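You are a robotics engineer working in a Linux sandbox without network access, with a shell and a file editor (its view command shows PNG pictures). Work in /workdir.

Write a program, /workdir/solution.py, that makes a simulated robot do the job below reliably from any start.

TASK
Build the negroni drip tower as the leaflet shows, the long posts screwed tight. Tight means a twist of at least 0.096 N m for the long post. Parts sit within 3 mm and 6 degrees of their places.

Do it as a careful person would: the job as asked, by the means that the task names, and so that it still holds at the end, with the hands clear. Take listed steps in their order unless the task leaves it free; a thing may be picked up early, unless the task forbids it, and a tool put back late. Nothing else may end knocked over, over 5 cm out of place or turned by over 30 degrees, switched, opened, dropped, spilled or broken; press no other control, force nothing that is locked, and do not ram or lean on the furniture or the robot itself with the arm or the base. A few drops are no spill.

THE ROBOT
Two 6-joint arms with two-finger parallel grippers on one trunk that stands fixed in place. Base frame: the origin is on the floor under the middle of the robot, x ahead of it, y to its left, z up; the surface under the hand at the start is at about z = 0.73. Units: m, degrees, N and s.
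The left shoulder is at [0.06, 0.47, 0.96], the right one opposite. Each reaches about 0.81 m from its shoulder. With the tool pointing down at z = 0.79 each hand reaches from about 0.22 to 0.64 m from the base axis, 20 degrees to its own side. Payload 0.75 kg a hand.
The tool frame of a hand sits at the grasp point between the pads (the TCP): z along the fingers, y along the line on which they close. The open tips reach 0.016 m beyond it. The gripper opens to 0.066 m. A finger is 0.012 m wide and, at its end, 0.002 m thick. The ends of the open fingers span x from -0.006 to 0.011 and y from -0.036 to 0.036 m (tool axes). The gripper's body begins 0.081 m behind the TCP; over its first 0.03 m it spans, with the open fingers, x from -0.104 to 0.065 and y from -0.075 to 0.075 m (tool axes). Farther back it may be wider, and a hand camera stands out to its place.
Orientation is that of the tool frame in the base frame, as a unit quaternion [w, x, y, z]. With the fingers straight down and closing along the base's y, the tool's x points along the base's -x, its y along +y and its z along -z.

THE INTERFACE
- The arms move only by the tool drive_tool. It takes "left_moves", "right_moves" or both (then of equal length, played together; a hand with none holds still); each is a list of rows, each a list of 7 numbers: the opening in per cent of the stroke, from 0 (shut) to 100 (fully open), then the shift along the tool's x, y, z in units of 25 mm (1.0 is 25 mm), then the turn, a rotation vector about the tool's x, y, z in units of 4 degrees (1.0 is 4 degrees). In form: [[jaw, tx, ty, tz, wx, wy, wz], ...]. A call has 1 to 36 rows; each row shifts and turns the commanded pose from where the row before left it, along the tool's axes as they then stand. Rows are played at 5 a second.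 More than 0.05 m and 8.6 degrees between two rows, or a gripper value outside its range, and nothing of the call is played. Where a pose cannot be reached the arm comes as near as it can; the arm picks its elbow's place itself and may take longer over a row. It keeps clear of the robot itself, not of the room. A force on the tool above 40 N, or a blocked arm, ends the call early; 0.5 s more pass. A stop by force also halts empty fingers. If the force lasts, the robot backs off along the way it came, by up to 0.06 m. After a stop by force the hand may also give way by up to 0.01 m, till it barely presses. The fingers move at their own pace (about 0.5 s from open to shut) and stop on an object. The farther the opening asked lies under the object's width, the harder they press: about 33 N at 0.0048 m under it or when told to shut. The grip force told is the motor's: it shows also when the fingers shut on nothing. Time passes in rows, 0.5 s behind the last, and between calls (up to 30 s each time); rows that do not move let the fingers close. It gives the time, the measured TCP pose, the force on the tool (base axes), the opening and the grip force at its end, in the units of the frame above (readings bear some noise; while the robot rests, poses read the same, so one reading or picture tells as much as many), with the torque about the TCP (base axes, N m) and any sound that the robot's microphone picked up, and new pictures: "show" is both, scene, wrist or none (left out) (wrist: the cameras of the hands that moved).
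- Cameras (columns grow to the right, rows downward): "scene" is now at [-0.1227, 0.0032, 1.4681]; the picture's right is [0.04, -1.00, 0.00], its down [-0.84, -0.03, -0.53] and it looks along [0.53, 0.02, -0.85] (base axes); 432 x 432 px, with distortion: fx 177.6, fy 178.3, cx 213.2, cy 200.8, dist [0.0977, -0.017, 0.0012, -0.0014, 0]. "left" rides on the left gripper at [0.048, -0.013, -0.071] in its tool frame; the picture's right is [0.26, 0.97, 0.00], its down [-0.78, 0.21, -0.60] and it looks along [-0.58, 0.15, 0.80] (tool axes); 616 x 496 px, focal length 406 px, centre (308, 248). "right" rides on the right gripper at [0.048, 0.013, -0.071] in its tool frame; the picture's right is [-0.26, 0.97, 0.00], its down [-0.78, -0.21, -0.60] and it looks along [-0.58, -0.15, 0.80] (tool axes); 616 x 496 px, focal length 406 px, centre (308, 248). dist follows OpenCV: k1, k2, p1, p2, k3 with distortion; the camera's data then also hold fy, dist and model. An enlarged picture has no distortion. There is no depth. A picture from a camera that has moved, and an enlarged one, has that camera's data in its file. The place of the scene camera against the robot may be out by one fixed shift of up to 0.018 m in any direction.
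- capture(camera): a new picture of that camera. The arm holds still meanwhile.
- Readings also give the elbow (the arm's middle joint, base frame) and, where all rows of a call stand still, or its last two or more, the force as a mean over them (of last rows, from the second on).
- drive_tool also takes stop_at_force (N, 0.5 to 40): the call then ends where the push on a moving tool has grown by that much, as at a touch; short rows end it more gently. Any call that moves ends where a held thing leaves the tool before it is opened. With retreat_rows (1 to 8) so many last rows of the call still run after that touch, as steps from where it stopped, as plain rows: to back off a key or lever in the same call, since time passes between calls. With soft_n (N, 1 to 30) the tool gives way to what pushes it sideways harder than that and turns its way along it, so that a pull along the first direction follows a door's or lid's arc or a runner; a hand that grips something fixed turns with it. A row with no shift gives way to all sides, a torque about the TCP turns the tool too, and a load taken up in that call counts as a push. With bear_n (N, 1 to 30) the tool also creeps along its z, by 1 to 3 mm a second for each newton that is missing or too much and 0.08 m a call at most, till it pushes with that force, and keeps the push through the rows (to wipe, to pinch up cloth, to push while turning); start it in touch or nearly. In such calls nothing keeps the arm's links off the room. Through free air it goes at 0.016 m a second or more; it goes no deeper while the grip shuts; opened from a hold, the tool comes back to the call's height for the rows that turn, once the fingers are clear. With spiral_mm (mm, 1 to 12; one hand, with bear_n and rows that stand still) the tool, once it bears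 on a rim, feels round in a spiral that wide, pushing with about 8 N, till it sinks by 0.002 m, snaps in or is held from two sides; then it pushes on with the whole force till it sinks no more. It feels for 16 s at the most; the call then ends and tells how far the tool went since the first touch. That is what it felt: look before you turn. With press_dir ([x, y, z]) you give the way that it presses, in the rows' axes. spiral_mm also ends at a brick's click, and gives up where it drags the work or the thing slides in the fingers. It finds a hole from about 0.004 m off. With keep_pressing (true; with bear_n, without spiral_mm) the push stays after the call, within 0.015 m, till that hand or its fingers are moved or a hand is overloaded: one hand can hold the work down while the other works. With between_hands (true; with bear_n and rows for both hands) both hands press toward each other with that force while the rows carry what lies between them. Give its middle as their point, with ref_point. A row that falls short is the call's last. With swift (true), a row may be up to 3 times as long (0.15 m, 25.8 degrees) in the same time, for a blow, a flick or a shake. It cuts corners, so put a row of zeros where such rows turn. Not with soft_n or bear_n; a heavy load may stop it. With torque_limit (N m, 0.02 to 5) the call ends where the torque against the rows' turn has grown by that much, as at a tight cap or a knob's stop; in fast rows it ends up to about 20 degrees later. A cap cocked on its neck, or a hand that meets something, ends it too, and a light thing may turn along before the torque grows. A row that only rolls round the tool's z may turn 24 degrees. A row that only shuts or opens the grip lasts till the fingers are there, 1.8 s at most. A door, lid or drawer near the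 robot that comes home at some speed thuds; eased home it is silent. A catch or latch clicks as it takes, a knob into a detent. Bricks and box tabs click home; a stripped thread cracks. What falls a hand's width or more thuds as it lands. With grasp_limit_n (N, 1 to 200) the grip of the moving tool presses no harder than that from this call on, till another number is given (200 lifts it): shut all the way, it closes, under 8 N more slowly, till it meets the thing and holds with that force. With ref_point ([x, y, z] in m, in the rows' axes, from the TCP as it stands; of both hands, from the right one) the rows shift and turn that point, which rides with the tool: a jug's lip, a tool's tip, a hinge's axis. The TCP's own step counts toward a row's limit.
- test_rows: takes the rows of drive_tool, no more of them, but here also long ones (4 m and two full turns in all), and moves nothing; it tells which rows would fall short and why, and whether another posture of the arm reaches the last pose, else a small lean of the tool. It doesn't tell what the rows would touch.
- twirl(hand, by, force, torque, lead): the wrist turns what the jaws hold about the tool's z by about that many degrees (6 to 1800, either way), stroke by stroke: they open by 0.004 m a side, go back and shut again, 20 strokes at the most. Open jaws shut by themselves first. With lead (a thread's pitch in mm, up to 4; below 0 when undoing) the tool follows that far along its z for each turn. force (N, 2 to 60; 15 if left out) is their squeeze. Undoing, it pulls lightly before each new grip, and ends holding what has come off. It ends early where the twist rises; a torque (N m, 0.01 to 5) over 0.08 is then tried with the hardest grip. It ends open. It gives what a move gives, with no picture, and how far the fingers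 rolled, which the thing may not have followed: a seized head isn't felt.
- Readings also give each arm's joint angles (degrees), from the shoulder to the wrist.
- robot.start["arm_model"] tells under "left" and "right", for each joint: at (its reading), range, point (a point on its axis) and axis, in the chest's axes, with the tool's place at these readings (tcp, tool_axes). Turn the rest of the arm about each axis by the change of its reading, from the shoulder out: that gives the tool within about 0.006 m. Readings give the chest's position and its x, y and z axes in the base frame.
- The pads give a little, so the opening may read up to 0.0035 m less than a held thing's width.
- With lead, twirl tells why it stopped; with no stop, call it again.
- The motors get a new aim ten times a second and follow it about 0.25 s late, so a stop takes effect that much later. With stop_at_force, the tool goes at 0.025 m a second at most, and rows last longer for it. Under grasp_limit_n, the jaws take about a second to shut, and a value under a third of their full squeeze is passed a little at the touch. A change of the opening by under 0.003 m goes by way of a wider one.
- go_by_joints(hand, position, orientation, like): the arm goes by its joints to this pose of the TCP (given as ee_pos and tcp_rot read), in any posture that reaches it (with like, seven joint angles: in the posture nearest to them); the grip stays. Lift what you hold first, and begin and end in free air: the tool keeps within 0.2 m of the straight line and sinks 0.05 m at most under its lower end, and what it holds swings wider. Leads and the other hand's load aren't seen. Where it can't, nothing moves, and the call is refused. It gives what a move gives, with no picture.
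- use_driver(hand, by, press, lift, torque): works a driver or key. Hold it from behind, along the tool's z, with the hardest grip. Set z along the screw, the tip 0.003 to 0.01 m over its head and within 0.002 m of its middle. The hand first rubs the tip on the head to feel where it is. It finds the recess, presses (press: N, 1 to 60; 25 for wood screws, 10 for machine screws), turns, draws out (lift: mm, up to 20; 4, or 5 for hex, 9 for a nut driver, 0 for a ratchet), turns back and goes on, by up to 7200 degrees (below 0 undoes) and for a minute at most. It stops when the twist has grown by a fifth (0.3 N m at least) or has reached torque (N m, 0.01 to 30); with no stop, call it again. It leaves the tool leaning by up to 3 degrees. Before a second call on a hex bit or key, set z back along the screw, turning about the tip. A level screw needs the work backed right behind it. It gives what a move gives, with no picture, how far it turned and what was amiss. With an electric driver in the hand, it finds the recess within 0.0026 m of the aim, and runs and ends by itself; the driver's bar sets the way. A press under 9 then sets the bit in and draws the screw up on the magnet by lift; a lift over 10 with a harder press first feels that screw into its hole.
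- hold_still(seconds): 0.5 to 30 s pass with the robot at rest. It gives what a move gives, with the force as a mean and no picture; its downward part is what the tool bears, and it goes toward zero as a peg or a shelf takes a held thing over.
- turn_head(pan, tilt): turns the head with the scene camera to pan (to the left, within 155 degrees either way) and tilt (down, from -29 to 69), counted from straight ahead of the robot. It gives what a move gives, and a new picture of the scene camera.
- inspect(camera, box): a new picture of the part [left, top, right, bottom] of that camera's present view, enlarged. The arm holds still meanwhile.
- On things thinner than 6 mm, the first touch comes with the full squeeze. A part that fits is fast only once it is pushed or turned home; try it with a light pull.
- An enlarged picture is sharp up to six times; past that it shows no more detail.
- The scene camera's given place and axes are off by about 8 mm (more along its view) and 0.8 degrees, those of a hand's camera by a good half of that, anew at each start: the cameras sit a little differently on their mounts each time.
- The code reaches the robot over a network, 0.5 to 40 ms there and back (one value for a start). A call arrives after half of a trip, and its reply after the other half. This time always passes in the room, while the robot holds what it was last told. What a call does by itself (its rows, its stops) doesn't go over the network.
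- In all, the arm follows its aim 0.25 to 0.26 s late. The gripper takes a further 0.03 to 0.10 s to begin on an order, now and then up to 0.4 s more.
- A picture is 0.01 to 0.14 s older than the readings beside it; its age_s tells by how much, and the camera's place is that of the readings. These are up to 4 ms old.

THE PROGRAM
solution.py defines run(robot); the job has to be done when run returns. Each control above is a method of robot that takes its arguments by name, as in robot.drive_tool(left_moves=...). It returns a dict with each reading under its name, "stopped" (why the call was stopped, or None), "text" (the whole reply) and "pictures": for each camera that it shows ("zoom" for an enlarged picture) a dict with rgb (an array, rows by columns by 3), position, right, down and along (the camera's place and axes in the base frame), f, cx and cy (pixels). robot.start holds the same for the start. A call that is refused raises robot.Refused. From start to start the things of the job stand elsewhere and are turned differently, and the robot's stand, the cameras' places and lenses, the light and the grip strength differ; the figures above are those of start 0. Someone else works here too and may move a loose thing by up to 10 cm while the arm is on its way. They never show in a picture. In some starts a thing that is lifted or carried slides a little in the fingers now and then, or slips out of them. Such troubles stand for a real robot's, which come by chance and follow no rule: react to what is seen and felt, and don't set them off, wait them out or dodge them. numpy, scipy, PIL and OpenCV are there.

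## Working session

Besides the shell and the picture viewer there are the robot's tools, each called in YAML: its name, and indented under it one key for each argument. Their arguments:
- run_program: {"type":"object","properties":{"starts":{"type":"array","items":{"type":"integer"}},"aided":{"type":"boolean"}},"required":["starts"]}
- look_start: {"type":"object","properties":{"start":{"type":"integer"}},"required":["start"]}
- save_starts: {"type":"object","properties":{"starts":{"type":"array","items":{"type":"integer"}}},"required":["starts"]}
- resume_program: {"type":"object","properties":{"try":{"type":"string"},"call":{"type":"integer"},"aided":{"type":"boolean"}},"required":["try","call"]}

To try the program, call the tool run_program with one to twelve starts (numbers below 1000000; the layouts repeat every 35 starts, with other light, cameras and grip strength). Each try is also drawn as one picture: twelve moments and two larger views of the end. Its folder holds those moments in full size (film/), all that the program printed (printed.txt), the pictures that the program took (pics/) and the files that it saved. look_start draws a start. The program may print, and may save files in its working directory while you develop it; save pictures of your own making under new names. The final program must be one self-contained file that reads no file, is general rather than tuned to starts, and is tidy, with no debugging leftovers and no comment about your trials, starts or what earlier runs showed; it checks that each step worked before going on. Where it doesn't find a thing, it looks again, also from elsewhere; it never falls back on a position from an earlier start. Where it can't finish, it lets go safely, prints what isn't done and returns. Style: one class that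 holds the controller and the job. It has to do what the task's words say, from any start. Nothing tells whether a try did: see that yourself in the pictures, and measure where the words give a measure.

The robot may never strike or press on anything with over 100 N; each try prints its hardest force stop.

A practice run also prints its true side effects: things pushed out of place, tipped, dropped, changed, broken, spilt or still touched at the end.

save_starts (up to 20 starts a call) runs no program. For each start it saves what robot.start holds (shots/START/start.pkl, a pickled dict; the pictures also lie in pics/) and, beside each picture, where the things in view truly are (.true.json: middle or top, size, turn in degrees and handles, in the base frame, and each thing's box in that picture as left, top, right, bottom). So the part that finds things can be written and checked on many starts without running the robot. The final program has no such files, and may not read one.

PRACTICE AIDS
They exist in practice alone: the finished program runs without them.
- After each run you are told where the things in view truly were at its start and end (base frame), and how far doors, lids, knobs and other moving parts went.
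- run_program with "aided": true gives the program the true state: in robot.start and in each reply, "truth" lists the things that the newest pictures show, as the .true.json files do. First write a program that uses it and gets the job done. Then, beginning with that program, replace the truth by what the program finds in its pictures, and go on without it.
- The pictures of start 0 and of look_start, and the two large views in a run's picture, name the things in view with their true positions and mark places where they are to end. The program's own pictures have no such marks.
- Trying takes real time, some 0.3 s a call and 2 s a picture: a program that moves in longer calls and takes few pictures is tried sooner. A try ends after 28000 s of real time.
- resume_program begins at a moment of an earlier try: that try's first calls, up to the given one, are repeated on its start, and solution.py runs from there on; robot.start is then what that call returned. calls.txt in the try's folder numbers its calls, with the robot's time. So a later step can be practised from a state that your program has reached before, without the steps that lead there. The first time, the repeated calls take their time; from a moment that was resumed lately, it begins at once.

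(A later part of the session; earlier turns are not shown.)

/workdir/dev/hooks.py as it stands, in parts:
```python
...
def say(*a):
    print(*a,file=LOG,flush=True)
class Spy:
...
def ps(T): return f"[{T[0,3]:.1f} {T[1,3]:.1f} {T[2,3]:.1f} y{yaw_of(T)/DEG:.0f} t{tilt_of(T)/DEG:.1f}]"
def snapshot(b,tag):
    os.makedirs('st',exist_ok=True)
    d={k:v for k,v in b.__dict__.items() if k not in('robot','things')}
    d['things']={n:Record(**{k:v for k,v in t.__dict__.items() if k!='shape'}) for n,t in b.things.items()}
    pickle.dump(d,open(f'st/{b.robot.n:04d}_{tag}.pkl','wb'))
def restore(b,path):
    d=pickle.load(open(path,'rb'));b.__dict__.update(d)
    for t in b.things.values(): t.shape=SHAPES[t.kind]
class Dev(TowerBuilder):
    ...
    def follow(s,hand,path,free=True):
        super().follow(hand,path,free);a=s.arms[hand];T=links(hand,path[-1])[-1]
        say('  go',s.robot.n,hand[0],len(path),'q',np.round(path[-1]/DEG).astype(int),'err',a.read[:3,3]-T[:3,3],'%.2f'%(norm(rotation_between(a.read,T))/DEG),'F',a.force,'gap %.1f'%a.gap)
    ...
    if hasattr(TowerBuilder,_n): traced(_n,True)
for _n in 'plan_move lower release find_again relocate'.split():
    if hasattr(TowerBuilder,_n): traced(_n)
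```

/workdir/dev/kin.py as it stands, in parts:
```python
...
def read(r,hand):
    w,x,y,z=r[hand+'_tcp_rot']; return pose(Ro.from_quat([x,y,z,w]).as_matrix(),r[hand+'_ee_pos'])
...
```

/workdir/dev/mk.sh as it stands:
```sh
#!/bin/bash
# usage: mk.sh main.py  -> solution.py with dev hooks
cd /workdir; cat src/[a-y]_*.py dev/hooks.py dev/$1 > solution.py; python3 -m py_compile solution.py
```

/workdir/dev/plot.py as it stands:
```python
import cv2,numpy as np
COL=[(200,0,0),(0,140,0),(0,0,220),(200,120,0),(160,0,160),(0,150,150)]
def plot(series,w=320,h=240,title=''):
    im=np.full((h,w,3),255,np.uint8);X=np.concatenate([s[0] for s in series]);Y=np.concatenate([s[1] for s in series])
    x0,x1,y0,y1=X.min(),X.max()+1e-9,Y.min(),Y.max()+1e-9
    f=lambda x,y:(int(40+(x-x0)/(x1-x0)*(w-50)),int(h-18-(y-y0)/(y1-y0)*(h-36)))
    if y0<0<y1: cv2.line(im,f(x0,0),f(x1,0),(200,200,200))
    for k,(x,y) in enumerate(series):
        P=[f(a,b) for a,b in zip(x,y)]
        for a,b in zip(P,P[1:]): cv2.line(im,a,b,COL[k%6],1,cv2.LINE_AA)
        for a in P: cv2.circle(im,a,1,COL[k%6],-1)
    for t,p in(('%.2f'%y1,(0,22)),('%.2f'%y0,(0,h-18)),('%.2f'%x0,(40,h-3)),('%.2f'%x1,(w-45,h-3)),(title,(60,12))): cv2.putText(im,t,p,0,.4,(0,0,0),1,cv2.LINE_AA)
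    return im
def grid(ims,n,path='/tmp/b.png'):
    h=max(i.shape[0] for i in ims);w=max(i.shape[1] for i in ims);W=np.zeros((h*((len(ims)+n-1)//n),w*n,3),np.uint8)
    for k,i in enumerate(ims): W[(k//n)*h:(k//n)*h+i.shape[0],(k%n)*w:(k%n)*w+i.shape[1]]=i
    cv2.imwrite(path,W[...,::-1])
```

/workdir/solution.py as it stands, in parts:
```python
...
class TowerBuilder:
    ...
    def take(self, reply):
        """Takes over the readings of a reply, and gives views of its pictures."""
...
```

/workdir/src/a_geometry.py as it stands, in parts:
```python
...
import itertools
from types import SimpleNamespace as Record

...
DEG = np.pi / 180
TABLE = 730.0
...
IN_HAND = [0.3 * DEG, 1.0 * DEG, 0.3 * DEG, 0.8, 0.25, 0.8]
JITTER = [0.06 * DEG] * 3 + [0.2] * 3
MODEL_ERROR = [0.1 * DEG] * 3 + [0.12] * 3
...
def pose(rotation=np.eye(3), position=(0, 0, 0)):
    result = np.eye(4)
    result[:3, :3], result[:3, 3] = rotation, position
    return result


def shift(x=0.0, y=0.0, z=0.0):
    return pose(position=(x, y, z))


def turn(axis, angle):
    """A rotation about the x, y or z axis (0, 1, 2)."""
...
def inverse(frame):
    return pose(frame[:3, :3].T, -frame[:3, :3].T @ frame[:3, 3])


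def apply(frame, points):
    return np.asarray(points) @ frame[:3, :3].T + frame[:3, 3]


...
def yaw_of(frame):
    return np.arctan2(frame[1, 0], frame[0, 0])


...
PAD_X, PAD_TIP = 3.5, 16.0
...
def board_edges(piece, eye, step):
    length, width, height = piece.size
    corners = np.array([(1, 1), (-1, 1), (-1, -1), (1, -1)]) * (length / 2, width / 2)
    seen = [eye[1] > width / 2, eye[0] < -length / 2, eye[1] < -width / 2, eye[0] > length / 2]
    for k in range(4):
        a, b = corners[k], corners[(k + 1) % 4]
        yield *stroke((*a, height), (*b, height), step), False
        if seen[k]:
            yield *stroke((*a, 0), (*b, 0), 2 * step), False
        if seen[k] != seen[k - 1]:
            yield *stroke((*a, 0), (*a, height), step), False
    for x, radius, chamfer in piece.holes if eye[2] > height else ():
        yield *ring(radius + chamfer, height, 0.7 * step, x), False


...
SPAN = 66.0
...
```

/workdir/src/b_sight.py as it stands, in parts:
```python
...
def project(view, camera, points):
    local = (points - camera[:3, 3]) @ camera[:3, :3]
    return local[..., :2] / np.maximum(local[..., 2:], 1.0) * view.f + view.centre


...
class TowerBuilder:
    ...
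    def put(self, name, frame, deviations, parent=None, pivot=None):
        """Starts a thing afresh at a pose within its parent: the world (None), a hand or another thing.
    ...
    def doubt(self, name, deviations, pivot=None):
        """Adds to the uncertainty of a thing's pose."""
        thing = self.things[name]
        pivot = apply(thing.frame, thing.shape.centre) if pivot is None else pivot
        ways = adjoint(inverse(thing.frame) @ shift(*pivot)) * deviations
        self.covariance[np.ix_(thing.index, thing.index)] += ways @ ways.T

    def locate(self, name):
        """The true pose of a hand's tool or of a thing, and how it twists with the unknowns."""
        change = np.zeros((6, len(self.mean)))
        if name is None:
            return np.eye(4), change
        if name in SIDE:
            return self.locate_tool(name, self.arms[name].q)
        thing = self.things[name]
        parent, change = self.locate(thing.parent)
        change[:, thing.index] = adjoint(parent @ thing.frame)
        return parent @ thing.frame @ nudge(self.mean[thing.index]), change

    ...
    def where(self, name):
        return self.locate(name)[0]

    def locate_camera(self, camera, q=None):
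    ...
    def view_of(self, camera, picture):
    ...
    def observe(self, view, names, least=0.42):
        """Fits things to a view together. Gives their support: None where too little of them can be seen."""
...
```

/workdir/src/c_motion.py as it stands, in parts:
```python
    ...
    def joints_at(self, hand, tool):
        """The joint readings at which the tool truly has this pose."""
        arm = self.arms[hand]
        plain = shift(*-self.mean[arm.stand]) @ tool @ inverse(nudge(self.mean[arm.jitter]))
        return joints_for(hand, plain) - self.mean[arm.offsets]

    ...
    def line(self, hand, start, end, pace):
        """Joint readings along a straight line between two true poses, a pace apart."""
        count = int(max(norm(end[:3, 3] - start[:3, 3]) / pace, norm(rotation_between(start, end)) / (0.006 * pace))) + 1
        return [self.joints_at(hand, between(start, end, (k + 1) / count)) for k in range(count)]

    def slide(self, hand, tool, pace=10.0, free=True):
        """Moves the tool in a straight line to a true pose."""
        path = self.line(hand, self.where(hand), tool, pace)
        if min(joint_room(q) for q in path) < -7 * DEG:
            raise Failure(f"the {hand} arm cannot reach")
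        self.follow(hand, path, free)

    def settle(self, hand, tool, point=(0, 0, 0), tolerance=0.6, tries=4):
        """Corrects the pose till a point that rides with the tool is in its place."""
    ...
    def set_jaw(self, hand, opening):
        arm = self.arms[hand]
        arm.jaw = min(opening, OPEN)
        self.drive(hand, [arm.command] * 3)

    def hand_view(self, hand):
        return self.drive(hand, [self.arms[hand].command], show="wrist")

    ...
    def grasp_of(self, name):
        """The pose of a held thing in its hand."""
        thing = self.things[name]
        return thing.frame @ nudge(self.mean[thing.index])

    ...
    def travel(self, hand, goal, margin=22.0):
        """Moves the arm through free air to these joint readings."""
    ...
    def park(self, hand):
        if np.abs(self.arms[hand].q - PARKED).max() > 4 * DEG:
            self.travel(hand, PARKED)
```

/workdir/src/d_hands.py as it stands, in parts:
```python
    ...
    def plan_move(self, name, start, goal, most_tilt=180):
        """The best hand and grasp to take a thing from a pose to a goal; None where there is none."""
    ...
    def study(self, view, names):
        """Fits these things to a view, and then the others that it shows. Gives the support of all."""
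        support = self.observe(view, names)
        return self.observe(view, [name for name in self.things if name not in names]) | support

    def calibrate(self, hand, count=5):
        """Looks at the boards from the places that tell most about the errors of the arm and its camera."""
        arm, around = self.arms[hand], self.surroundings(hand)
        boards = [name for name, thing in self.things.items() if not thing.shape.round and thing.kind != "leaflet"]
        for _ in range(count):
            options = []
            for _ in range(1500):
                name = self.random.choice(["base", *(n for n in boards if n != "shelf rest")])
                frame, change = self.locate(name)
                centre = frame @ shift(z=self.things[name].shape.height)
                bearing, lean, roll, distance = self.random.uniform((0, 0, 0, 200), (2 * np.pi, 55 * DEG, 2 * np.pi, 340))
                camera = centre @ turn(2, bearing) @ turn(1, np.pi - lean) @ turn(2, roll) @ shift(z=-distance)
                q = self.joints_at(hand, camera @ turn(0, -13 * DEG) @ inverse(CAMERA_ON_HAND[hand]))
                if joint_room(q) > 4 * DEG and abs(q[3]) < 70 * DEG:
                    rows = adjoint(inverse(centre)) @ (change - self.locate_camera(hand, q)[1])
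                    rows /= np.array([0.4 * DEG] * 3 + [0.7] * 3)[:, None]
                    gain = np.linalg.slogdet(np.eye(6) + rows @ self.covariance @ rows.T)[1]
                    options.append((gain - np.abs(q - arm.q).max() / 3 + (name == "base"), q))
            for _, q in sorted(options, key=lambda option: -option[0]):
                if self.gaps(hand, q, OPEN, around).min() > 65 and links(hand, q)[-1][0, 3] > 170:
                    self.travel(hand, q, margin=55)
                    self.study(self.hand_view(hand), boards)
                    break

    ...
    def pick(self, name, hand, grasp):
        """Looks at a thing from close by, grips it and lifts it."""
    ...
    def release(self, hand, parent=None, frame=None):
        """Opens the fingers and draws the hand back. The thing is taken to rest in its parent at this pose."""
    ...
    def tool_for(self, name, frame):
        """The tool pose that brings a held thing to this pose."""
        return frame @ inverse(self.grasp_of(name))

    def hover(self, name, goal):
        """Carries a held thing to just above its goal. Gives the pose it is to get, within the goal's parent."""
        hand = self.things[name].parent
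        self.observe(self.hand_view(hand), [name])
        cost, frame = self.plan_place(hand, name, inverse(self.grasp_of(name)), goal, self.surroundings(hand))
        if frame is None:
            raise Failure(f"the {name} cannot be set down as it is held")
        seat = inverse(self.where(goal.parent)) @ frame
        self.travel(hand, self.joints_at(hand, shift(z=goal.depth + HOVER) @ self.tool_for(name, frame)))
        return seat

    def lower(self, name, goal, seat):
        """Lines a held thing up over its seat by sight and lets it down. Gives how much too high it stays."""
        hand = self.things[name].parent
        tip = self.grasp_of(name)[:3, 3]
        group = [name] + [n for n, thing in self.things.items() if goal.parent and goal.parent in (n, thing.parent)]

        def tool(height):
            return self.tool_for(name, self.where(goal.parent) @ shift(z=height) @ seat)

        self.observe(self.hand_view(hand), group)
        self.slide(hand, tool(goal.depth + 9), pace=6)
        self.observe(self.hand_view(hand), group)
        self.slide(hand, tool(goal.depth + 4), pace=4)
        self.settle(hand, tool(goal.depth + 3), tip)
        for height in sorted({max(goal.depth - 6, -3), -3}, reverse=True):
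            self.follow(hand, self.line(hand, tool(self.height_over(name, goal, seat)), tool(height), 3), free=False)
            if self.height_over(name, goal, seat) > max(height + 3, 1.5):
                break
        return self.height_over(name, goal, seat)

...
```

View /workdir/runs/008_start0/film.png

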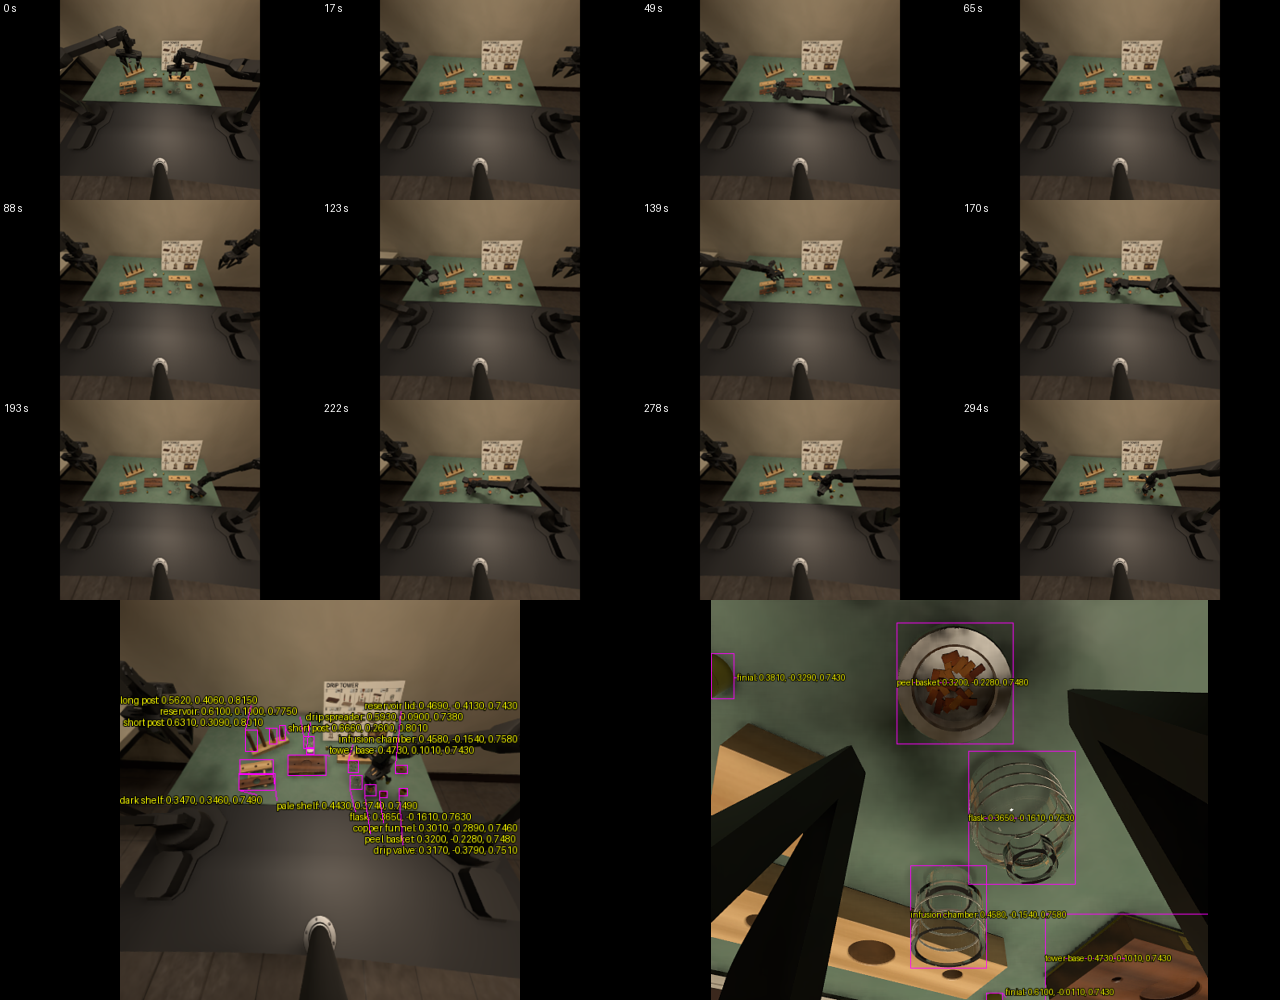

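```bash
cd /workdir; cat > dev/ov.py <<'E'
import sys,glob
sys.path.insert(0,'/workdir/dev')
from plot import *
d=glob.glob(f'/workdir/runs/{sys.argv[1]}*')[0];ims=[]
for k in sys.argv[2:]:
    im=cv2.imread(f'{d}/ov/{int(k):04d}.jpg')[...,::-1].copy();cv2.putText(im,k,(5,18),0,.6,(255,255,0),2);ims.append(im)
grid(ims,3)
E
python3 dev/ov.py 008 39 47 50 52 61 70 73 94 97
```

```text
(no output)
```

View /tmp/b.png

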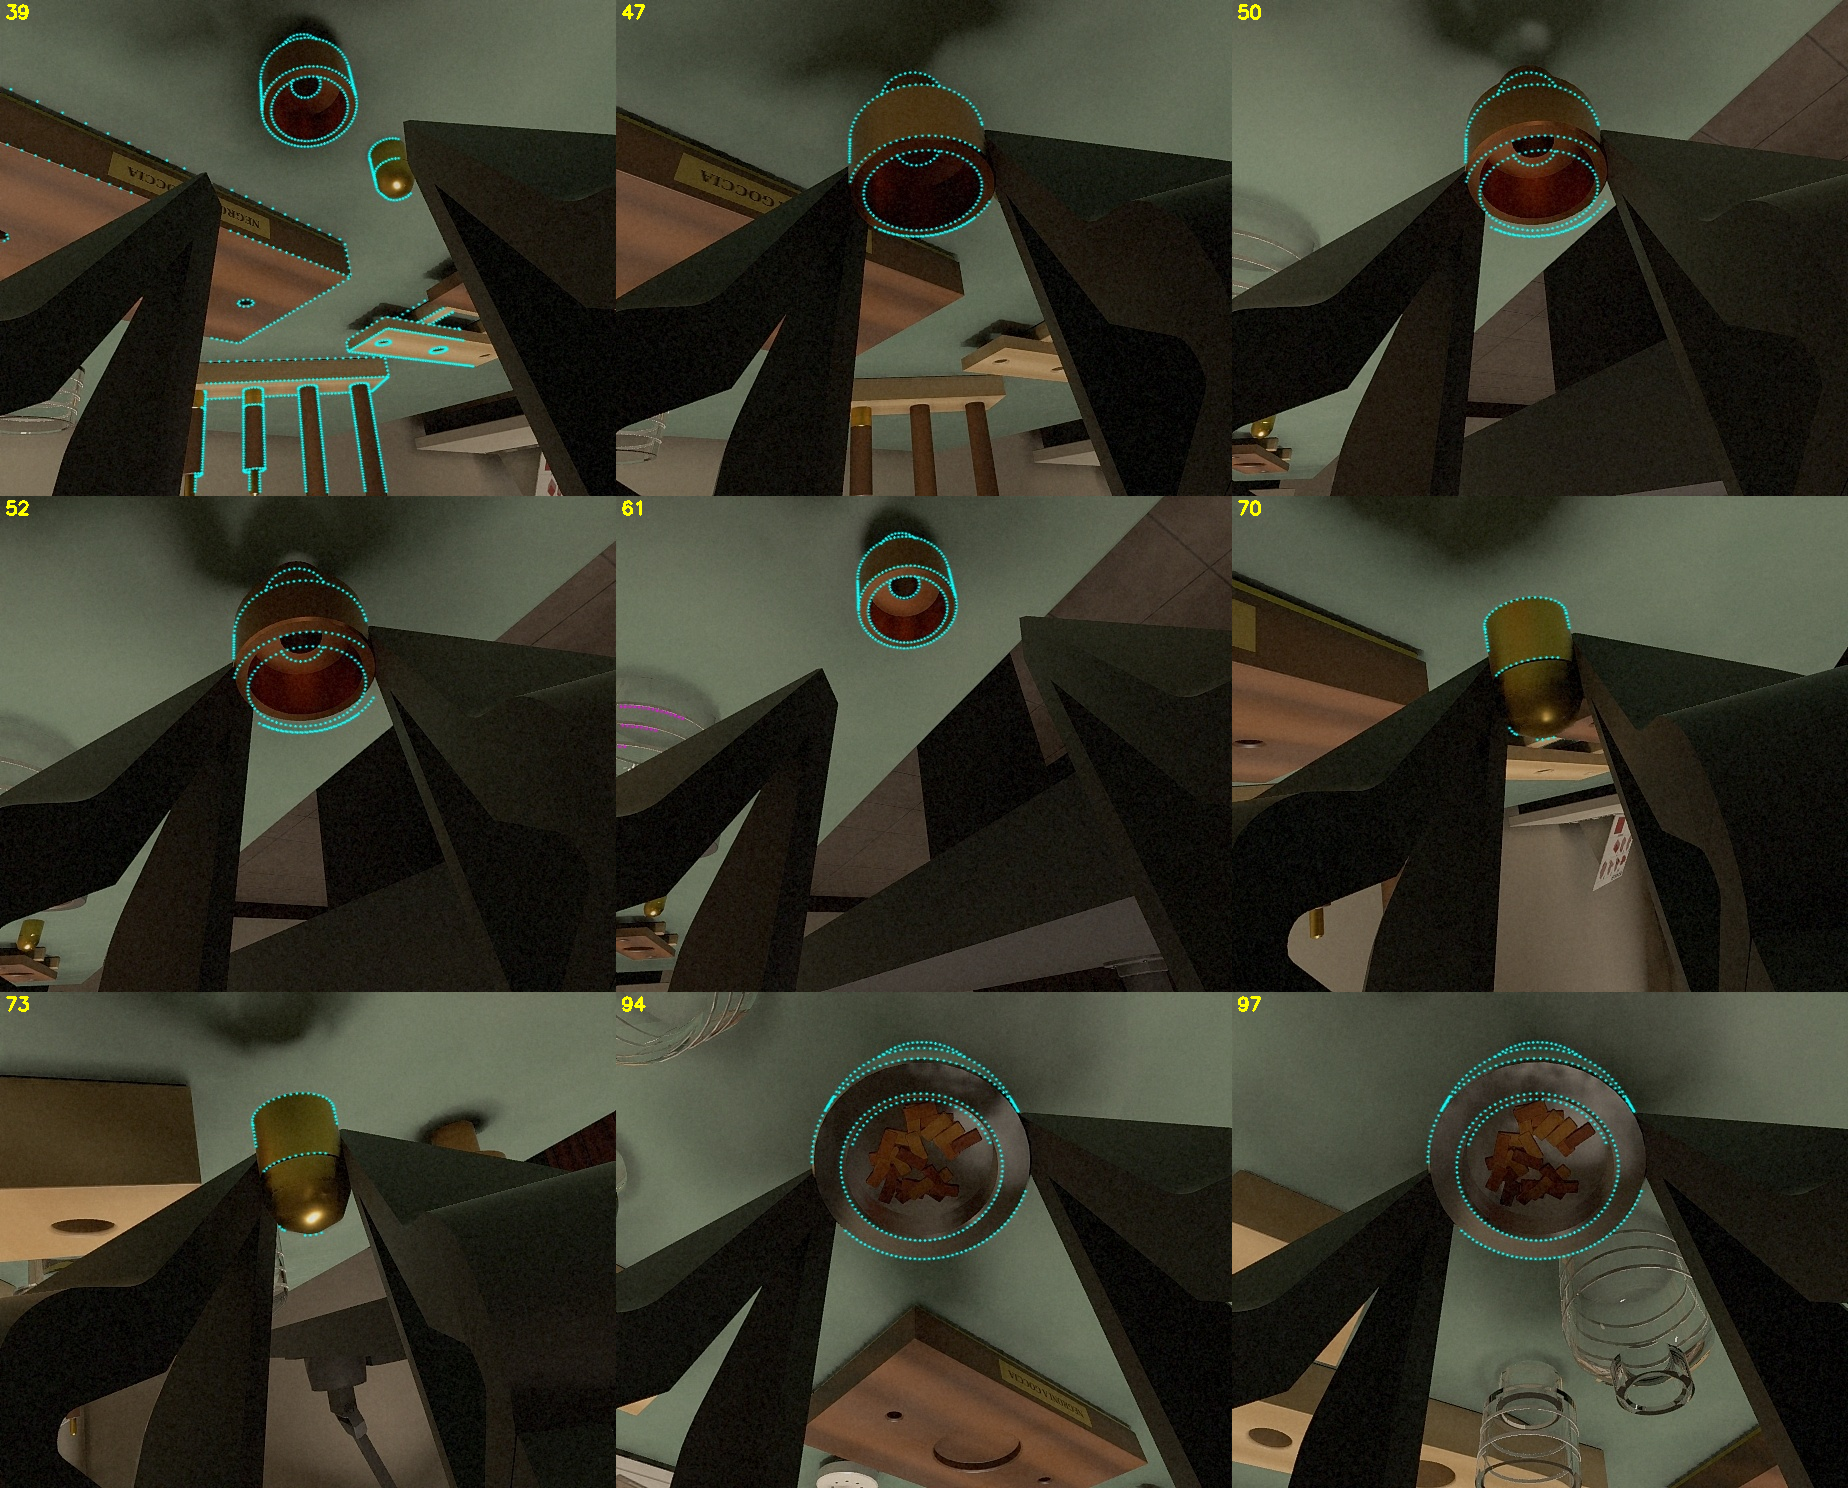

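```bash
cd /workdir; python3 - <<'E'
s=open('src/d_hands.py').read()
s=s.replace('''    def calibrate(self''','''    def check_grip(self, view, name):
        """Fits a held thing, both as it was held and as if it had slid. Gives whether it has slid."""
        thing, before = self.things[name], self.saved()
        held = self.observe(view, [name])[name] or 0.0
        if held > 0.93:
            return False
        steady = self.saved()
        self.restore(before)
        self.put(name, self.grasp_of(name), SLID, thing.parent, pivot=(PAD_X, 0, 8))
        if (self.observe(view, [name])[name] or 0.0) > max(held + 0.07, 0.42):
            return True
        self.restore(steady)
        return False

    def calibrate(self''')
s=s.replace('''        self.observe(self.hand_view(hand), [name])
        cost, frame''','''        self.check_grip(self.hand_view(hand), name)
        cost, frame''')
old=s[s.index("        tip = self.grasp_of(name)[:3, 3]"):s.index("        for height in sorted(")]
s=s.replace(old,'''        group = [n for n, thing in self.things.items() if goal.parent and goal.parent in (n, thing.parent)]

        def tool(height):
            return self.tool_for(name, self.where(goal.parent) @ shift(z=height) @ seat)

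        for height in (9, 4):
            view = self.hand_view(hand)
            self.check_grip(view, name)
            self.observe(view, group)
            self.slide(hand, tool(goal.depth + height), pace=5)
        self.settle(hand, tool(goal.depth + 3), self.grasp_of(name)[:3, 3])
''')
open('src/d_hands.py','w').write(s)
s=open('src/b_sight.py').read()
s=s.replace('''    def locate(self''','''    def saved(self):
        return self.mean.copy(), self.covariance.copy(), {name: copy(thing) for name, thing in self.things.items()}

    def restore(self, state):
        self.mean, self.covariance = state[0].copy(), state[1].copy()
        self.things = {name: copy(thing) for name, thing in state[2].items()}

    def locate(self''',1)
open('src/b_sight.py','w').write(s)
s=open('src/a_geometry.py').read()
s=s.replace('from types','from copy import copy\nfrom types')
s=s.replace('JITTER =','SLID = [0.6 * DEG, 11 * DEG, 0.6 * DEG, 3.0, 0.3, 3.5]\nJITTER =',1)
open('src/a_geometry.py','w').write(s)
s=open('dev/hooks.py').read()
s=s.replace("def restore(b,path):\n","def reload(b,path):\n    import glob;path=glob.glob('/workdir/runs/'+path)[0];b.robot.n=int(os.path.basename(path)[:4])\n")
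s=s.replace("'plan_move lower","'check_grip plan_move lower")
s+='''
def photo(b,tag,point,half=36):
    p=b.robot.capture(camera='scene')['pictures']['scene'];v=b.view_of('scene',p);u=project(v,b.locate_camera('scene')[0],np.array(point,float))
    u=np.clip(u,half,431-half).astype(int);z=b.robot.inspect(camera='scene',box=[int(x) for x in (*(u-half),*(u+half))])['pictures']['zoom']
    cv2.imwrite(f'{tag}.png',z['rgb'][...,::-1]);return b.view_of('scene',z)
'''
open('dev/hooks.py','w').write(s)
E
cat > dev/x2.py <<'E'
def run(robot):
    b=Dev(Spy(robot));reload(b,'008*/st/*end.pkl');hand='left';arm=b.arms[hand]
    try:
        b.park('right')
        B=b.where('base');bear=np.arctan2(B[1,3]-470,B[0,3]-60)
        G=turn(2,bear-yaw_of(B)-.1)@shift(z=24)@turn(1,np.pi-25*DEG)@shift(-PAD_X,0,-PAD_TIP)
        arm.jaw=40;b.travel(hand,b.joints_at(hand,shift(z=40)@B@G));b.study(b.hand_view(hand),['base']);B=b.where('base')
        b.slide(hand,shift(z=8)@B@G,pace=6);b.settle(hand,shift(z=7)@B@G);b.slide(hand,shift(z=-5)@B@G,pace=3,free=False)
        say('tips',ps(b.where(hand)@shift(PAD_X,0,PAD_TIP)),'corner',apply(b.where(hand),(8.5,0,16)))
        b.set_jaw(hand,66);say('gap',arm.gap,arm.squeeze);b.study(b.hand_view(hand),['base'])
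        B2=shift(350,30,TABLE)@turn(2,-90*DEG)
        b.follow(hand,b.line(hand,shift(z=-3)@B@G,shift(z=-3)@B2@G,8),free=False);say('gap',arm.gap,arm.squeeze,ps(b.where(hand)@inverse(G)))
        B3=B2@turn(2,-25*DEG);b.follow(hand,b.line(hand,shift(z=-3)@B2@G,shift(z=-3)@B3@G,8),free=False);say('gap',arm.gap,arm.squeeze,ps(b.where(hand)@inverse(G)))
        F=b.where(hand)@inverse(G);b.put('base',shift(F[0,3],F[1,3],TABLE)@turn(2,yaw_of(F)),[0,0,6*DEG,4,4,0])
        b.set_jaw(hand,40);b.slide(hand,shift(z=60)@b.where(hand),free=False);b.study(b.hand_view(hand),['base']);say('base',ps(b.where('base')))
        snapshot(b,'dragged')
        goal=Record(parent='base',depth=12,frames=[b.where('base')@shift(-SPAN,0,14)@turn(2,a*15*DEG) for a in range(24)])
        name='long post 1';p=b.plan_move(name,b.where(name),goal);b.pick(name,p.hand,p.grasp);seat=b.hover(name,goal);snapshot(b,'over');h=b.lower(name,goal,seat)
        say('  at',ps(b.where(name)),'goal',ps(b.where(goal.parent)@seat));snapshot(b,'in')
        photo(b,'in',b.where(name)[:3,3]+(0,0,50))
        b.release(hand,'base');b.doubt(name,[3*DEG,3*DEG,0,1,1,3],pivot=(-SPAN,0,20));b.study(b.hand_view(hand),[name]);say('  rests',ps(b.where(name)))
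        photo(b,'free',b.where(name)[:3,3]+(0,0,50))
    except Exception: say(traceback.format_exc());print(traceback.format_exc()[-600:])
    snapshot(b,'end')
E
dev/mk.sh x2.py; tail -3 runs/008_start0/calls.txt | cut -c1-200; head -3 runs/008_start0/calls.txt | cut -c1-200
```

```text
106 291.3 s drive_tool
107 293.6 s drive_tool
108 294.4 s drive_tool
1 0.8 s go_by_joints
2 8.6 s drive_tool
3 9.5 s drive_tool
```

resume_program:
  try: "008_start0"
  call: 108
  aided: true

```text
start 0: the program ran to its end; ended at 377 s after 42 calls; force stops 0; side effects: none; picture: runs/009_start0/film.png
truly, at the start (base frame, m): tower base middle [0.473, 0.101, 0.743], turned -85.0 degrees; short post middle [0.631, 0.309, 0.801], turned -54.0 degrees; short post middle [0.666, 0.26, 0.801], turned -54.0 degrees; finial middle [0.61, -0.011, 0.743], turned -127.0 degrees; dark shelf middle [0.347, 0.346, 0.749], turned -74.0 degrees; pale shelf middle [0.443, 0.374, 0.749], turned -74.0 degrees; flask middle [0.365, -0.161, 0.763], turned -113.0 degrees; copper funnel middle [0.337, 0.087, 0.746], turned 45.0 degrees; infusion chamber middle [0.458, -0.154, 0.758], turned -106.0 degrees; peel basket middle [0.343, -0.08, 0.748], turned 8.0 degrees; drip spreader middle [0.593, 0.09, 0.738], turned -141.0 degrees; drip valve middle [0.317, -0.379, 0.751], turned 86.0 degrees; reservoir middle [0.61, 0.1, 0.775], turned -167.0 degrees; reservoir lid middle [0.469, -0.413, 0.743], turned 72.0 degrees; long post middle [0.562, 0.406, 0.815], turned 126.0 degrees; long post middle [0.597, 0.358, 0.815], turned 126.0 degrees
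truly, at the end (base frame, m): tower base middle [0.369, 0.041, 0.743], turned -90.0 degrees; short post middle [0.631, 0.309, 0.801], turned -54.0 degrees; finial middle [0.381, -0.329, 0.743], turned 52.0 degrees; short post middle [0.666, 0.26, 0.801], turned -54.0 degrees; finial middle [0.61, -0.011, 0.743], turned -127.0 degrees; dark shelf middle [0.347, 0.346, 0.749], turned -74.0 degrees; pale shelf middle [0.443, 0.374, 0.749], turned -74.0 degrees; flask middle [0.365, -0.161, 0.763], turned -113.0 degrees; copper funnel middle [0.301, -0.289, 0.746], turned 120.0 degrees; infusion chamber middle [0.458, -0.154, 0.758], turned -106.0 degrees; peel basket middle [0.32, -0.228, 0.748], turned 0.0 degrees; drip spreader middle [0.593, 0.09, 0.738], turned -141.0 degrees; drip valve middle [0.317, -0.379, 0.751], turned 86.0 degrees; reservoir middle [0.61, 0.1, 0.775], turned -167.0 degrees; reservoir lid middle [0.469, -0.413, 0.743], turned 72.0 degrees; long post middle [0.391, 0.105, 0.831], turned 76.0 degrees
```

```bash
cd /workdir; cat runs/009_start0/log.txt | cut -c1-200; ls runs/009_start0/ov; python3 dev/ov.py 009 $(ls runs/009_start0/ov | sed 's/.jpg//' | tail -9)
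```

```text
  go 109 r 28 q [ -5 -21 114   0  87   0] err [-1.85  2.22 -2.38] 0.54 F [-0.5  1.  -3.8] gap 62.4
  go 111 l 38 q [ 40  36  90   9  29 -12] err [-0.68  0.81  0.  ] 0.38 F [-6.7  5.3  1.5] gap 40.0
  see 112 left base:0.86/0.0
  see 112 left finial1:0.47/0.0 leaflet:0.88/0.1
  go 113 l 6 q [ 40  40  90  10  25 -13] err [-2.53  2.39 -2.69] 0.65 F [-0.8  0.5  2.3] gap 40.0
  go 114 l 1 q [ 40  40  91  10  25 -13] err [ 0.05  0.34 -0.28] 0.24 F [-6.4  5.8  3.1] gap 40.0
  go 115 l 4 q [ 40  41  90  10  24 -14] err [ 1.38 -0.98  4.15] 0.45 F [-6.6  6.2  7.8] gap 40.0
tips [474.5 98.8 753.0 y132 t154.9] corner [471.52 102.19 750.85]
gap 48.599999999999994 0.0
  see 117 left base:0.81/0.0
  see 117 left finial1:0.53/0.0 spreader:0.76/0.0 reservoir:0.47/0.0 longblock:0.92/0.0 leaflet:0.74/0.1
  go 118 l 18 q [56 37 99 -3 20  9] err [21.67 12.9   3.77] 1.89 F [10.8 -2.7 -3.9] gap 49.6
gap 49.6 0.1 [372.6 42.6 730.9 y-89 t1.1]
  go 119 l 10 q [ 51  38  97  29  25 -48] err [19.52  8.61  5.75] 3.01 F [-2.2  8.1  6.4] gap 51.2
gap 51.2 0.1 [370.1 37.9 732.8 y-112 t0.9]
  go 121 l 7 q [ 50  31  96  23  32 -41] err [1.28 2.15 0.01] 0.66 F [-0.6 -0.7 -5.3] gap 39.8
  see 122 left base:0.15/0.0
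  see 122 left flask:0.28/0.0 chamber:0.68/0.0 lid:0.75/0.0 longblock:0.78/0.0 smallblock:0.84/0.0
base [370.1 37.9 730.0 y-112 t0.0]
plan_move['long post 1'] call 122 t=333.7
 plan (np.float64(0.0), 'left', 0) 0.1s
pick['long post 1', 'left'] call 122 t=333.7
  go 124 l 36 q [ 6 33 70  3 77  7] err [0.74 2.02 0.44] 0.35 F [2.  0.5 3.7] gap 35.9
  see 125 left longpost1:0.88/0.6
  see 125 left longpost2:0.98/0.1 rack:0.80/0.1
  go 126 l 3 q [ 6 34 73  3 73  7] err [-0.09 -1.02  0.44] 0.14 F [0.9 0.  2.8] gap 35.9
  go 127 l 5 q [ 6 37 75  3 68  7] err [ 1.46  1.23 -0.59] 0.32 F [2.  0.  3.3] gap 35.9
  go 128 l 1 q [ 6 37 75  3 68  7] err [-0.17 -1.27 -0.46] 0.35 F [ 6.8 -0.4 -3.8] gap 35.9
  go 129 l 1 q [ 6 37 75  3 68  7] err [0.63 0.33 2.04] 0.13 F [13.  -2.  -2.2] gap 35.9
  go 130 l 1 q [ 6 37 75  3 68  7] err [ 0.03  0.33 -1.86] 0.41 F [-0.2  0.8  2.6] gap 35.9
  go 132 l 6 q [ 6 34 73  3 73  7] err [-1.17  0.36 -0.74] 0.30 F [ 1.2 -0.1 -5.3] gap 19.4
hover['long post 1'] call 132 t=356.2
check_grip['long post 1'] call 133 t=356.9
  see 133 left longpost1:0.90/0.9
  see 133 left longpost1:0.91/1.0
 =check_grip False
  go 134 l 21 q [47 33 74  2 73 -4] err [ 0.06  1.61 -1.8 ] 0.58 F [-5.4  6.3 -0.6] gap 19.4
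lower['long post 1'] call 134 t=362.3
check_grip['long post 1'] call 135 t=363.0
  see 135 left longpost1:0.84/0.3
  see 135 left longpost1:0.93/2.9
 =check_grip True
  see 135 left base:0.64/3.3
  go 136 l 3 q [47 32 78  3 70  0] err [-0.5   1.41 -0.37] 0.61 F [ 9.7 -9.8 -1.1] gap 19.4
check_grip['long post 1'] call 137 t=365.6
  see 137 left longpost1:0.95/0.0
 =check_grip False
  see 137 left base:0.71/0.1
  go 138 l 2 q [47 33 78  3 70  0] err [-0.88  0.57 -2.24] 0.37 F [ 1.2 -1.5  2.8] gap 19.4
  go 139 l 1 q [47 33 78  3 69  0] err [-0.89 -0.23 -0.15] 0.27 F [ 8.2 -7.6 -3. ] gap 19.4
  go 140 l 1 q [47 33 78  3 69  0] err [-0.29  0.67  1.35] 0.16 F [ 7.1 -7.7 -2.3] gap 19.4
  go 141 l 1 q [47 33 78  3 69  0] err [ 1.81 -1.53  0.55] 0.40 F [-7.3  8.5  0. ] gap 19.4
  go 142 l 1 q [47 33 78  3 69  0] err [-0.29  1.07  0.05] 0.18 F [ 8.8 -8.5 -2.1] gap 19.4
  go 143 l 4 q [47 33 79  3 68  0] err [ 2.52 -0.75  7.16] 0.99 F [ 0.6 -0.4 10.2] gap 19.4
 =lower 13.201424377229614
  at [393.4 101.3 757.2 y-48 t1.0] goal [389.2 103.2 744.0 y-48 t0.0]
release['left', 'base'] call 145 t=None
  go 147 l 8 q [47 29 74  2 77  0] err [0.85 0.23 0.24] 0.39 F [-0.1  0.1 -5.4] gap 35.5
  see 148 left longpost1:0.91/3.9
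  see 148 left base:0.46/0.1 finial1:0.43/0.0 longblock:0.88/0.0 leaflet:0.63/0.2
  rests [391.2 103.9 755.3 y-48 t0.4]
0112.jpg
0117.jpg
0122.jpg
0125.jpg
0133.jpg
0135.jpg
0137.jpg
0148.jpg
```

View /tmp/b.png

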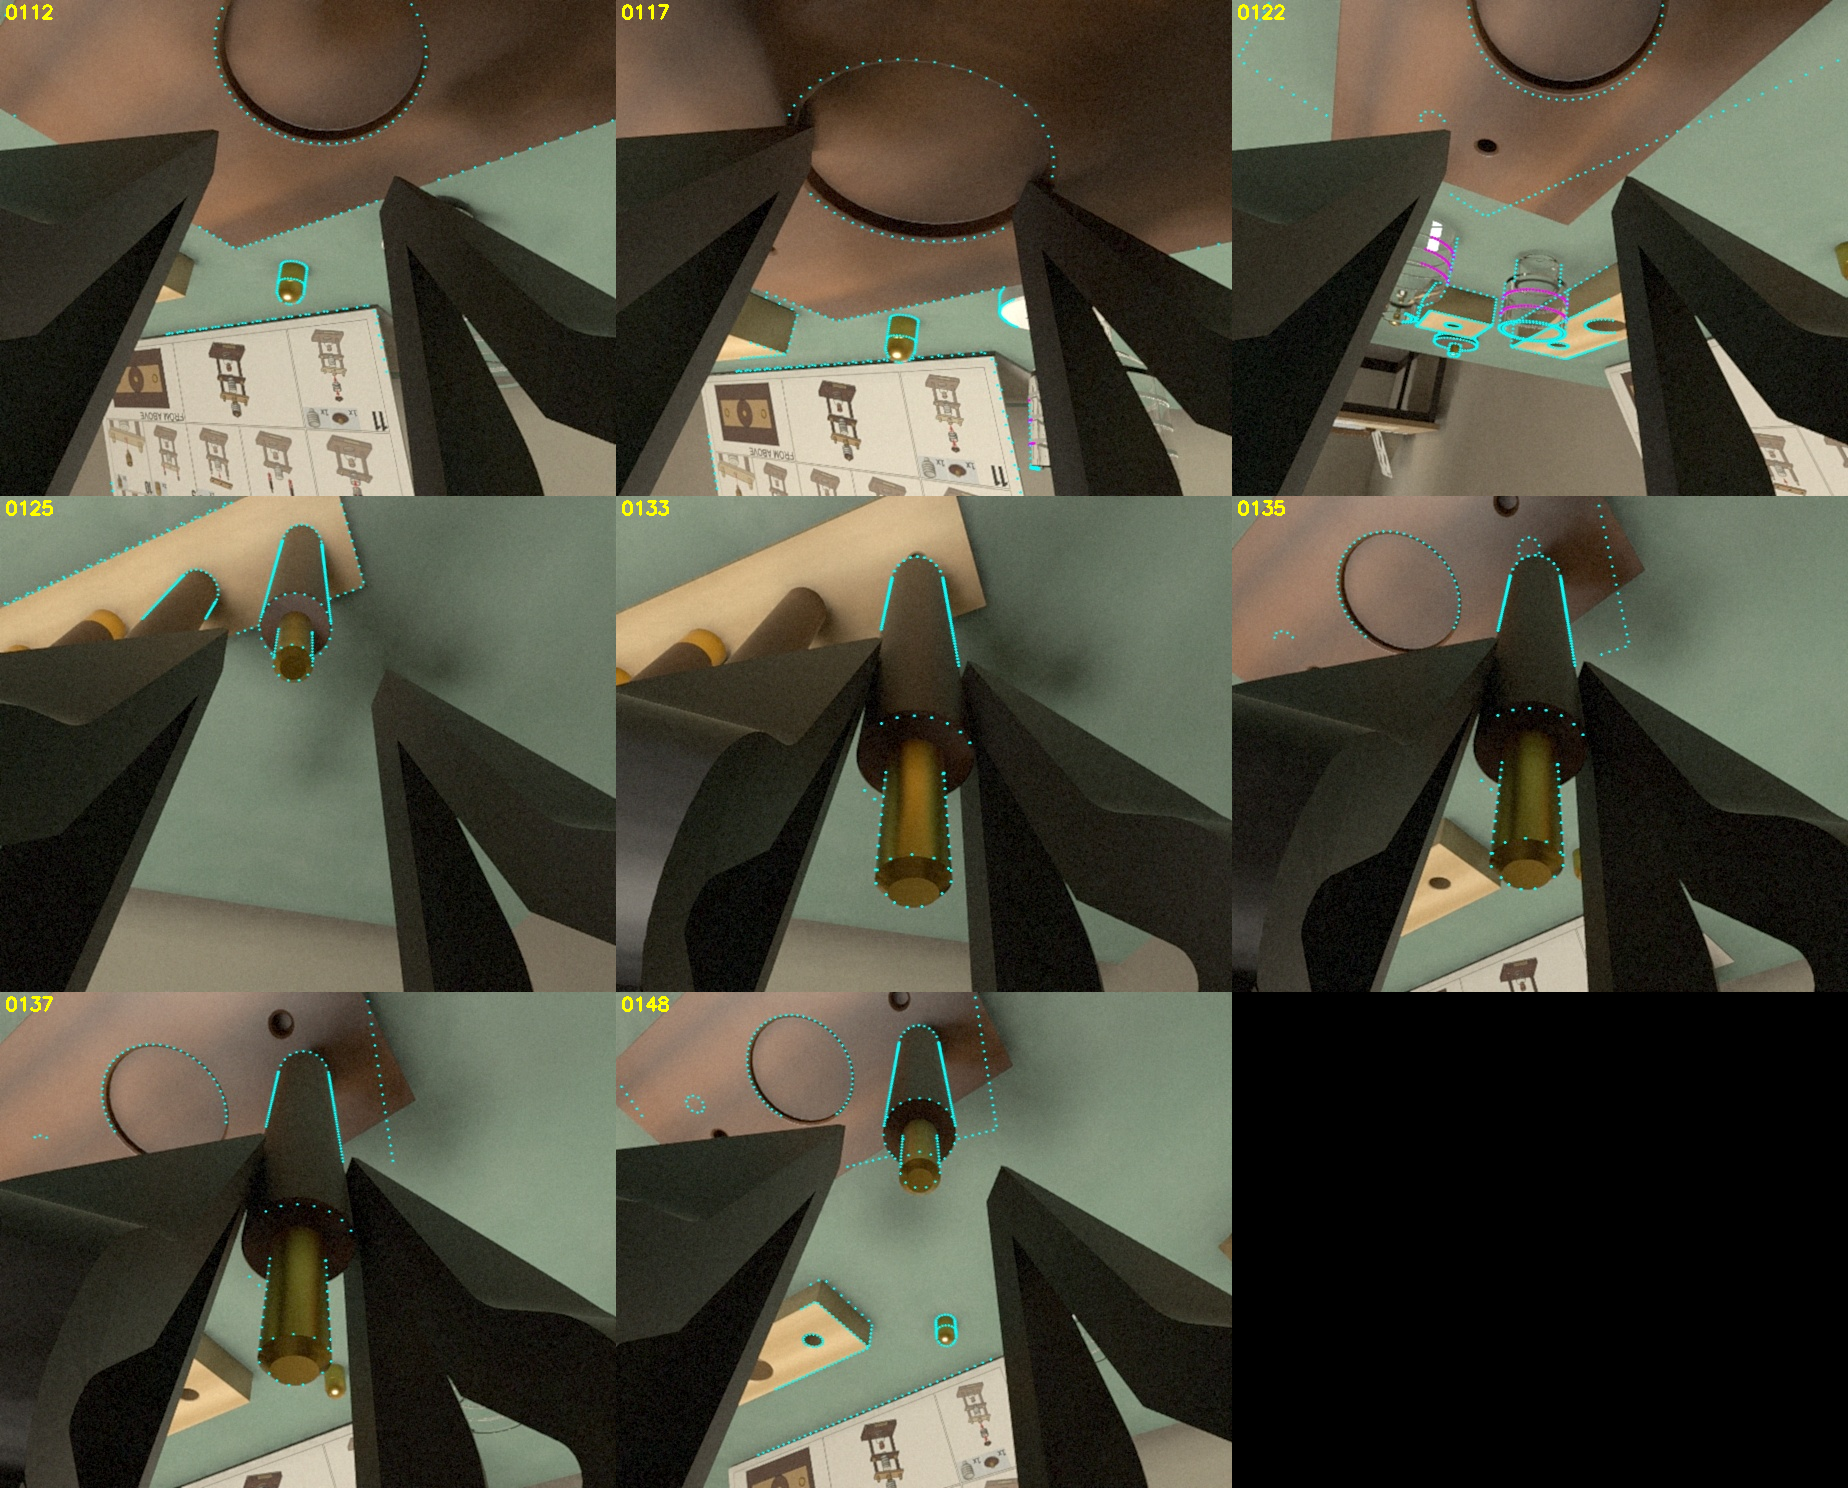

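```bash
cd /workdir
sed -i 's/yield \*ring(radius + chamfer, height, 0.7 \* step, x), False/yield *ring(radius + chamfer, height, step * (0.7 if radius < 15 else 1.6), x), False/' src/a_geometry.py
cat > dev/x3.py <<'E'
def run(robot):
    b=Dev(Spy(robot));reload(b,'009*/st/*end.pkl');hand='left';arm=b.arms[hand];name='long post 1'
    try:
        b.put(name,b.where(name),[0,0,0,1,1,1]);b.put('base',shift(369,41,TABLE)@turn(2,-90*DEG),[0,0,1*DEG,1,1,0]);b.study(b.hand_view(hand),['base']);say(ps(b.where('base')))
        goal=Record(parent='base',depth=12,frames=[b.where('base')@shift(-SPAN,0,14)@turn(2,a*15*DEG) for a in range(24)])
        p=b.plan_move(name,b.where(name),goal);b.pick(name,p.hand,p.grasp);seat=b.hover(name,goal);snapshot(b,'over');h=b.lower(name,goal,seat)
        say('  at',ps(b.where(name)),'goal',ps(b.where(goal.parent)@seat));snapshot(b,'in')
        photo(b,'in',b.where(name)[:3,3]+(0,0,50))
        b.release(hand,'base');b.doubt(name,[3*DEG,3*DEG,0,1,1,3],pivot=(-SPAN,0,20));b.study(b.hand_view(hand),[name]);say('  rests',ps(b.where(name)))
        photo(b,'free',b.where(name)[:3,3]+(0,0,50));snapshot(b,'free')
        P=b.where(name);T=b.where(hand);tool=pose(T[:3,:3],apply(P,(0,0,113)));b.slide(hand,tool);b.settle(hand,tool)
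        for k in range(3):
            r=b.robot.twirl(hand=hand,by=720,force=15,torque=0.13,lead=2);b.take(r);say(ps(b.where(hand)),r['time_s'],arm.gap,arm.force,r['left_torque'],r['left_joint angles'],[k for k in r])
            v=b.take(b.robot.capture(camera=hand))[hand];b.doubt(name,[1*DEG,1*DEG,0,.5,.5,3],pivot=(-SPAN,0,20));b.study(v,[name]);say('  post',ps(b.where(name)))
        photo(b,'end',b.where(name)[:3,3]+(0,0,50))
    except Exception: say(traceback.format_exc());print(traceback.format_exc()[-600:])
    snapshot(b,'end')
E
dev/mk.sh x3.py; tail -1 runs/009_start0/calls.txt; ls runs/009_start0/st
```

```text
150 377.1 s inspect
0122_dragged.pkl
0122_pick.pkl
0132_hover.pkl
0134_over.pkl
0143_in.pkl
0150_end.pkl
```

resume_program:
  try: "009_start0"
  call: 150
  aided: true

```text
start 0: the program ran to its end; ended at 381 s after 3 calls; force stops 0; side effects: none; picture: runs/010_start0/film.png
truly, at the start (base frame, m): tower base middle [0.473, 0.101, 0.743], turned -85.0 degrees; short post middle [0.631, 0.309, 0.801], turned -54.0 degrees; short post middle [0.666, 0.26, 0.801], turned -54.0 degrees; finial middle [0.61, -0.011, 0.743], turned -127.0 degrees; dark shelf middle [0.347, 0.346, 0.749], turned -74.0 degrees; pale shelf middle [0.443, 0.374, 0.749], turned -74.0 degrees; flask middle [0.365, -0.161, 0.763], turned -113.0 degrees; copper funnel middle [0.337, 0.087, 0.746], turned 45.0 degrees; infusion chamber middle [0.458, -0.154, 0.758], turned -106.0 degrees; peel basket middle [0.343, -0.08, 0.748], turned 8.0 degrees; drip spreader middle [0.593, 0.09, 0.738], turned -141.0 degrees; drip valve middle [0.317, -0.379, 0.751], turned 86.0 degrees; reservoir middle [0.61, 0.1, 0.775], turned -167.0 degrees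; reservoir lid middle [0.469, -0.413, 0.743], turned 72.0 degrees; long post middle [0.562, 0.406, 0.815], turned 126.0 degrees; long post middle [0.597, 0.358, 0.815], turned 126.0 degrees
truly, at the end (base frame, m): tower base middle [0.369, 0.041, 0.743], turned -90.0 degrees; short post middle [0.631, 0.309, 0.801], turned -54.0 degrees; finial middle [0.381, -0.329, 0.743], turned 52.0 degrees; short post middle [0.666, 0.26, 0.801], turned -54.0 degrees; finial middle [0.61, -0.011, 0.743], turned -127.0 degrees; dark shelf middle [0.347, 0.346, 0.749], turned -74.0 degrees; pale shelf middle [0.443, 0.374, 0.749], turned -74.0 degrees; flask middle [0.365, -0.161, 0.763], turned -113.0 degrees; copper funnel middle [0.301, -0.289, 0.746], turned 120.0 degrees; infusion chamber middle [0.458, -0.154, 0.758], turned -106.0 degrees; peel basket middle [0.32, -0.228, 0.748], turned 0.0 degrees; drip spreader middle [0.593, 0.09, 0.738], turned -141.0 degrees; drip valve middle [0.317, -0.379, 0.751], turned 86.0 degrees; reservoir middle [0.61, 0.1, 0.775], turned -167.0 degrees; reservoir lid middle [0.469, -0.413, 0.743], turned 72.0 degrees; long post middle [0.372, 0.215, 0.741], turned 39.0 degrees
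Traceback (most recent call last):
  File "solution.py", line 1179, in run
    p=b.plan_move(name,b.where(name),goal);b.pick(name,p.hand,p.grasp);seat=b.hover(name,goal);snapshot(b,'over');h=b.lower(name,goal,seat)
                                           ~~~~~~^^^^^^^^^^^^^^^^^^^^^
  File "solution.py", line 1159, in g
    try: r=f(s,*a,**k)
           ~^^^^^^^^^^
  File "solution.py", line 1033, in pick
    raise Missing(name)
<run_path>.Missing: long post 1
```

```bash
cd /workdir; cat runs/010_start0/log.txt | cut -c1-200 | head; python3 -c "
import sys;sys.path.insert(0,'dev')
from plot import *
grid([cv2.imread(f)[...,::-1] for f in ('runs/009_start0/in.png','runs/009_start0/free.png','runs/010_start0/ov/0151.jpg')],3)"; wc -l solution.py
```

```text
  see 151 left base:0.90/0.4
  see 151 left finial1:0.43/0.0 longpost1:0.19/0.0 longblock:0.88/0.0 leaflet:0.63/0.2
[368.8 41.3 730.0 y-90 t0.0]
plan_move['long post 1'] call 151 t=377.7
 plan (np.float64(0.0), 'left', 0) 0.1s
pick['long post 1', 'left'] call 151 t=377.7
  go 152 l 5 q [ 47  29  74   3  77 -16] err [ 1.43 -1.02  2.36] 0.36 F [-1.6  1.4 -4.2] gap 35.5
  see 153 left longpost1:0.05/0.0
  see 153 left base:0.96/0.1 chamber:0.72/0.0 longblock:0.91/0.0 leaflet:0.61/0.1
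 !pick Missing long post 1
1190 solution.py
```

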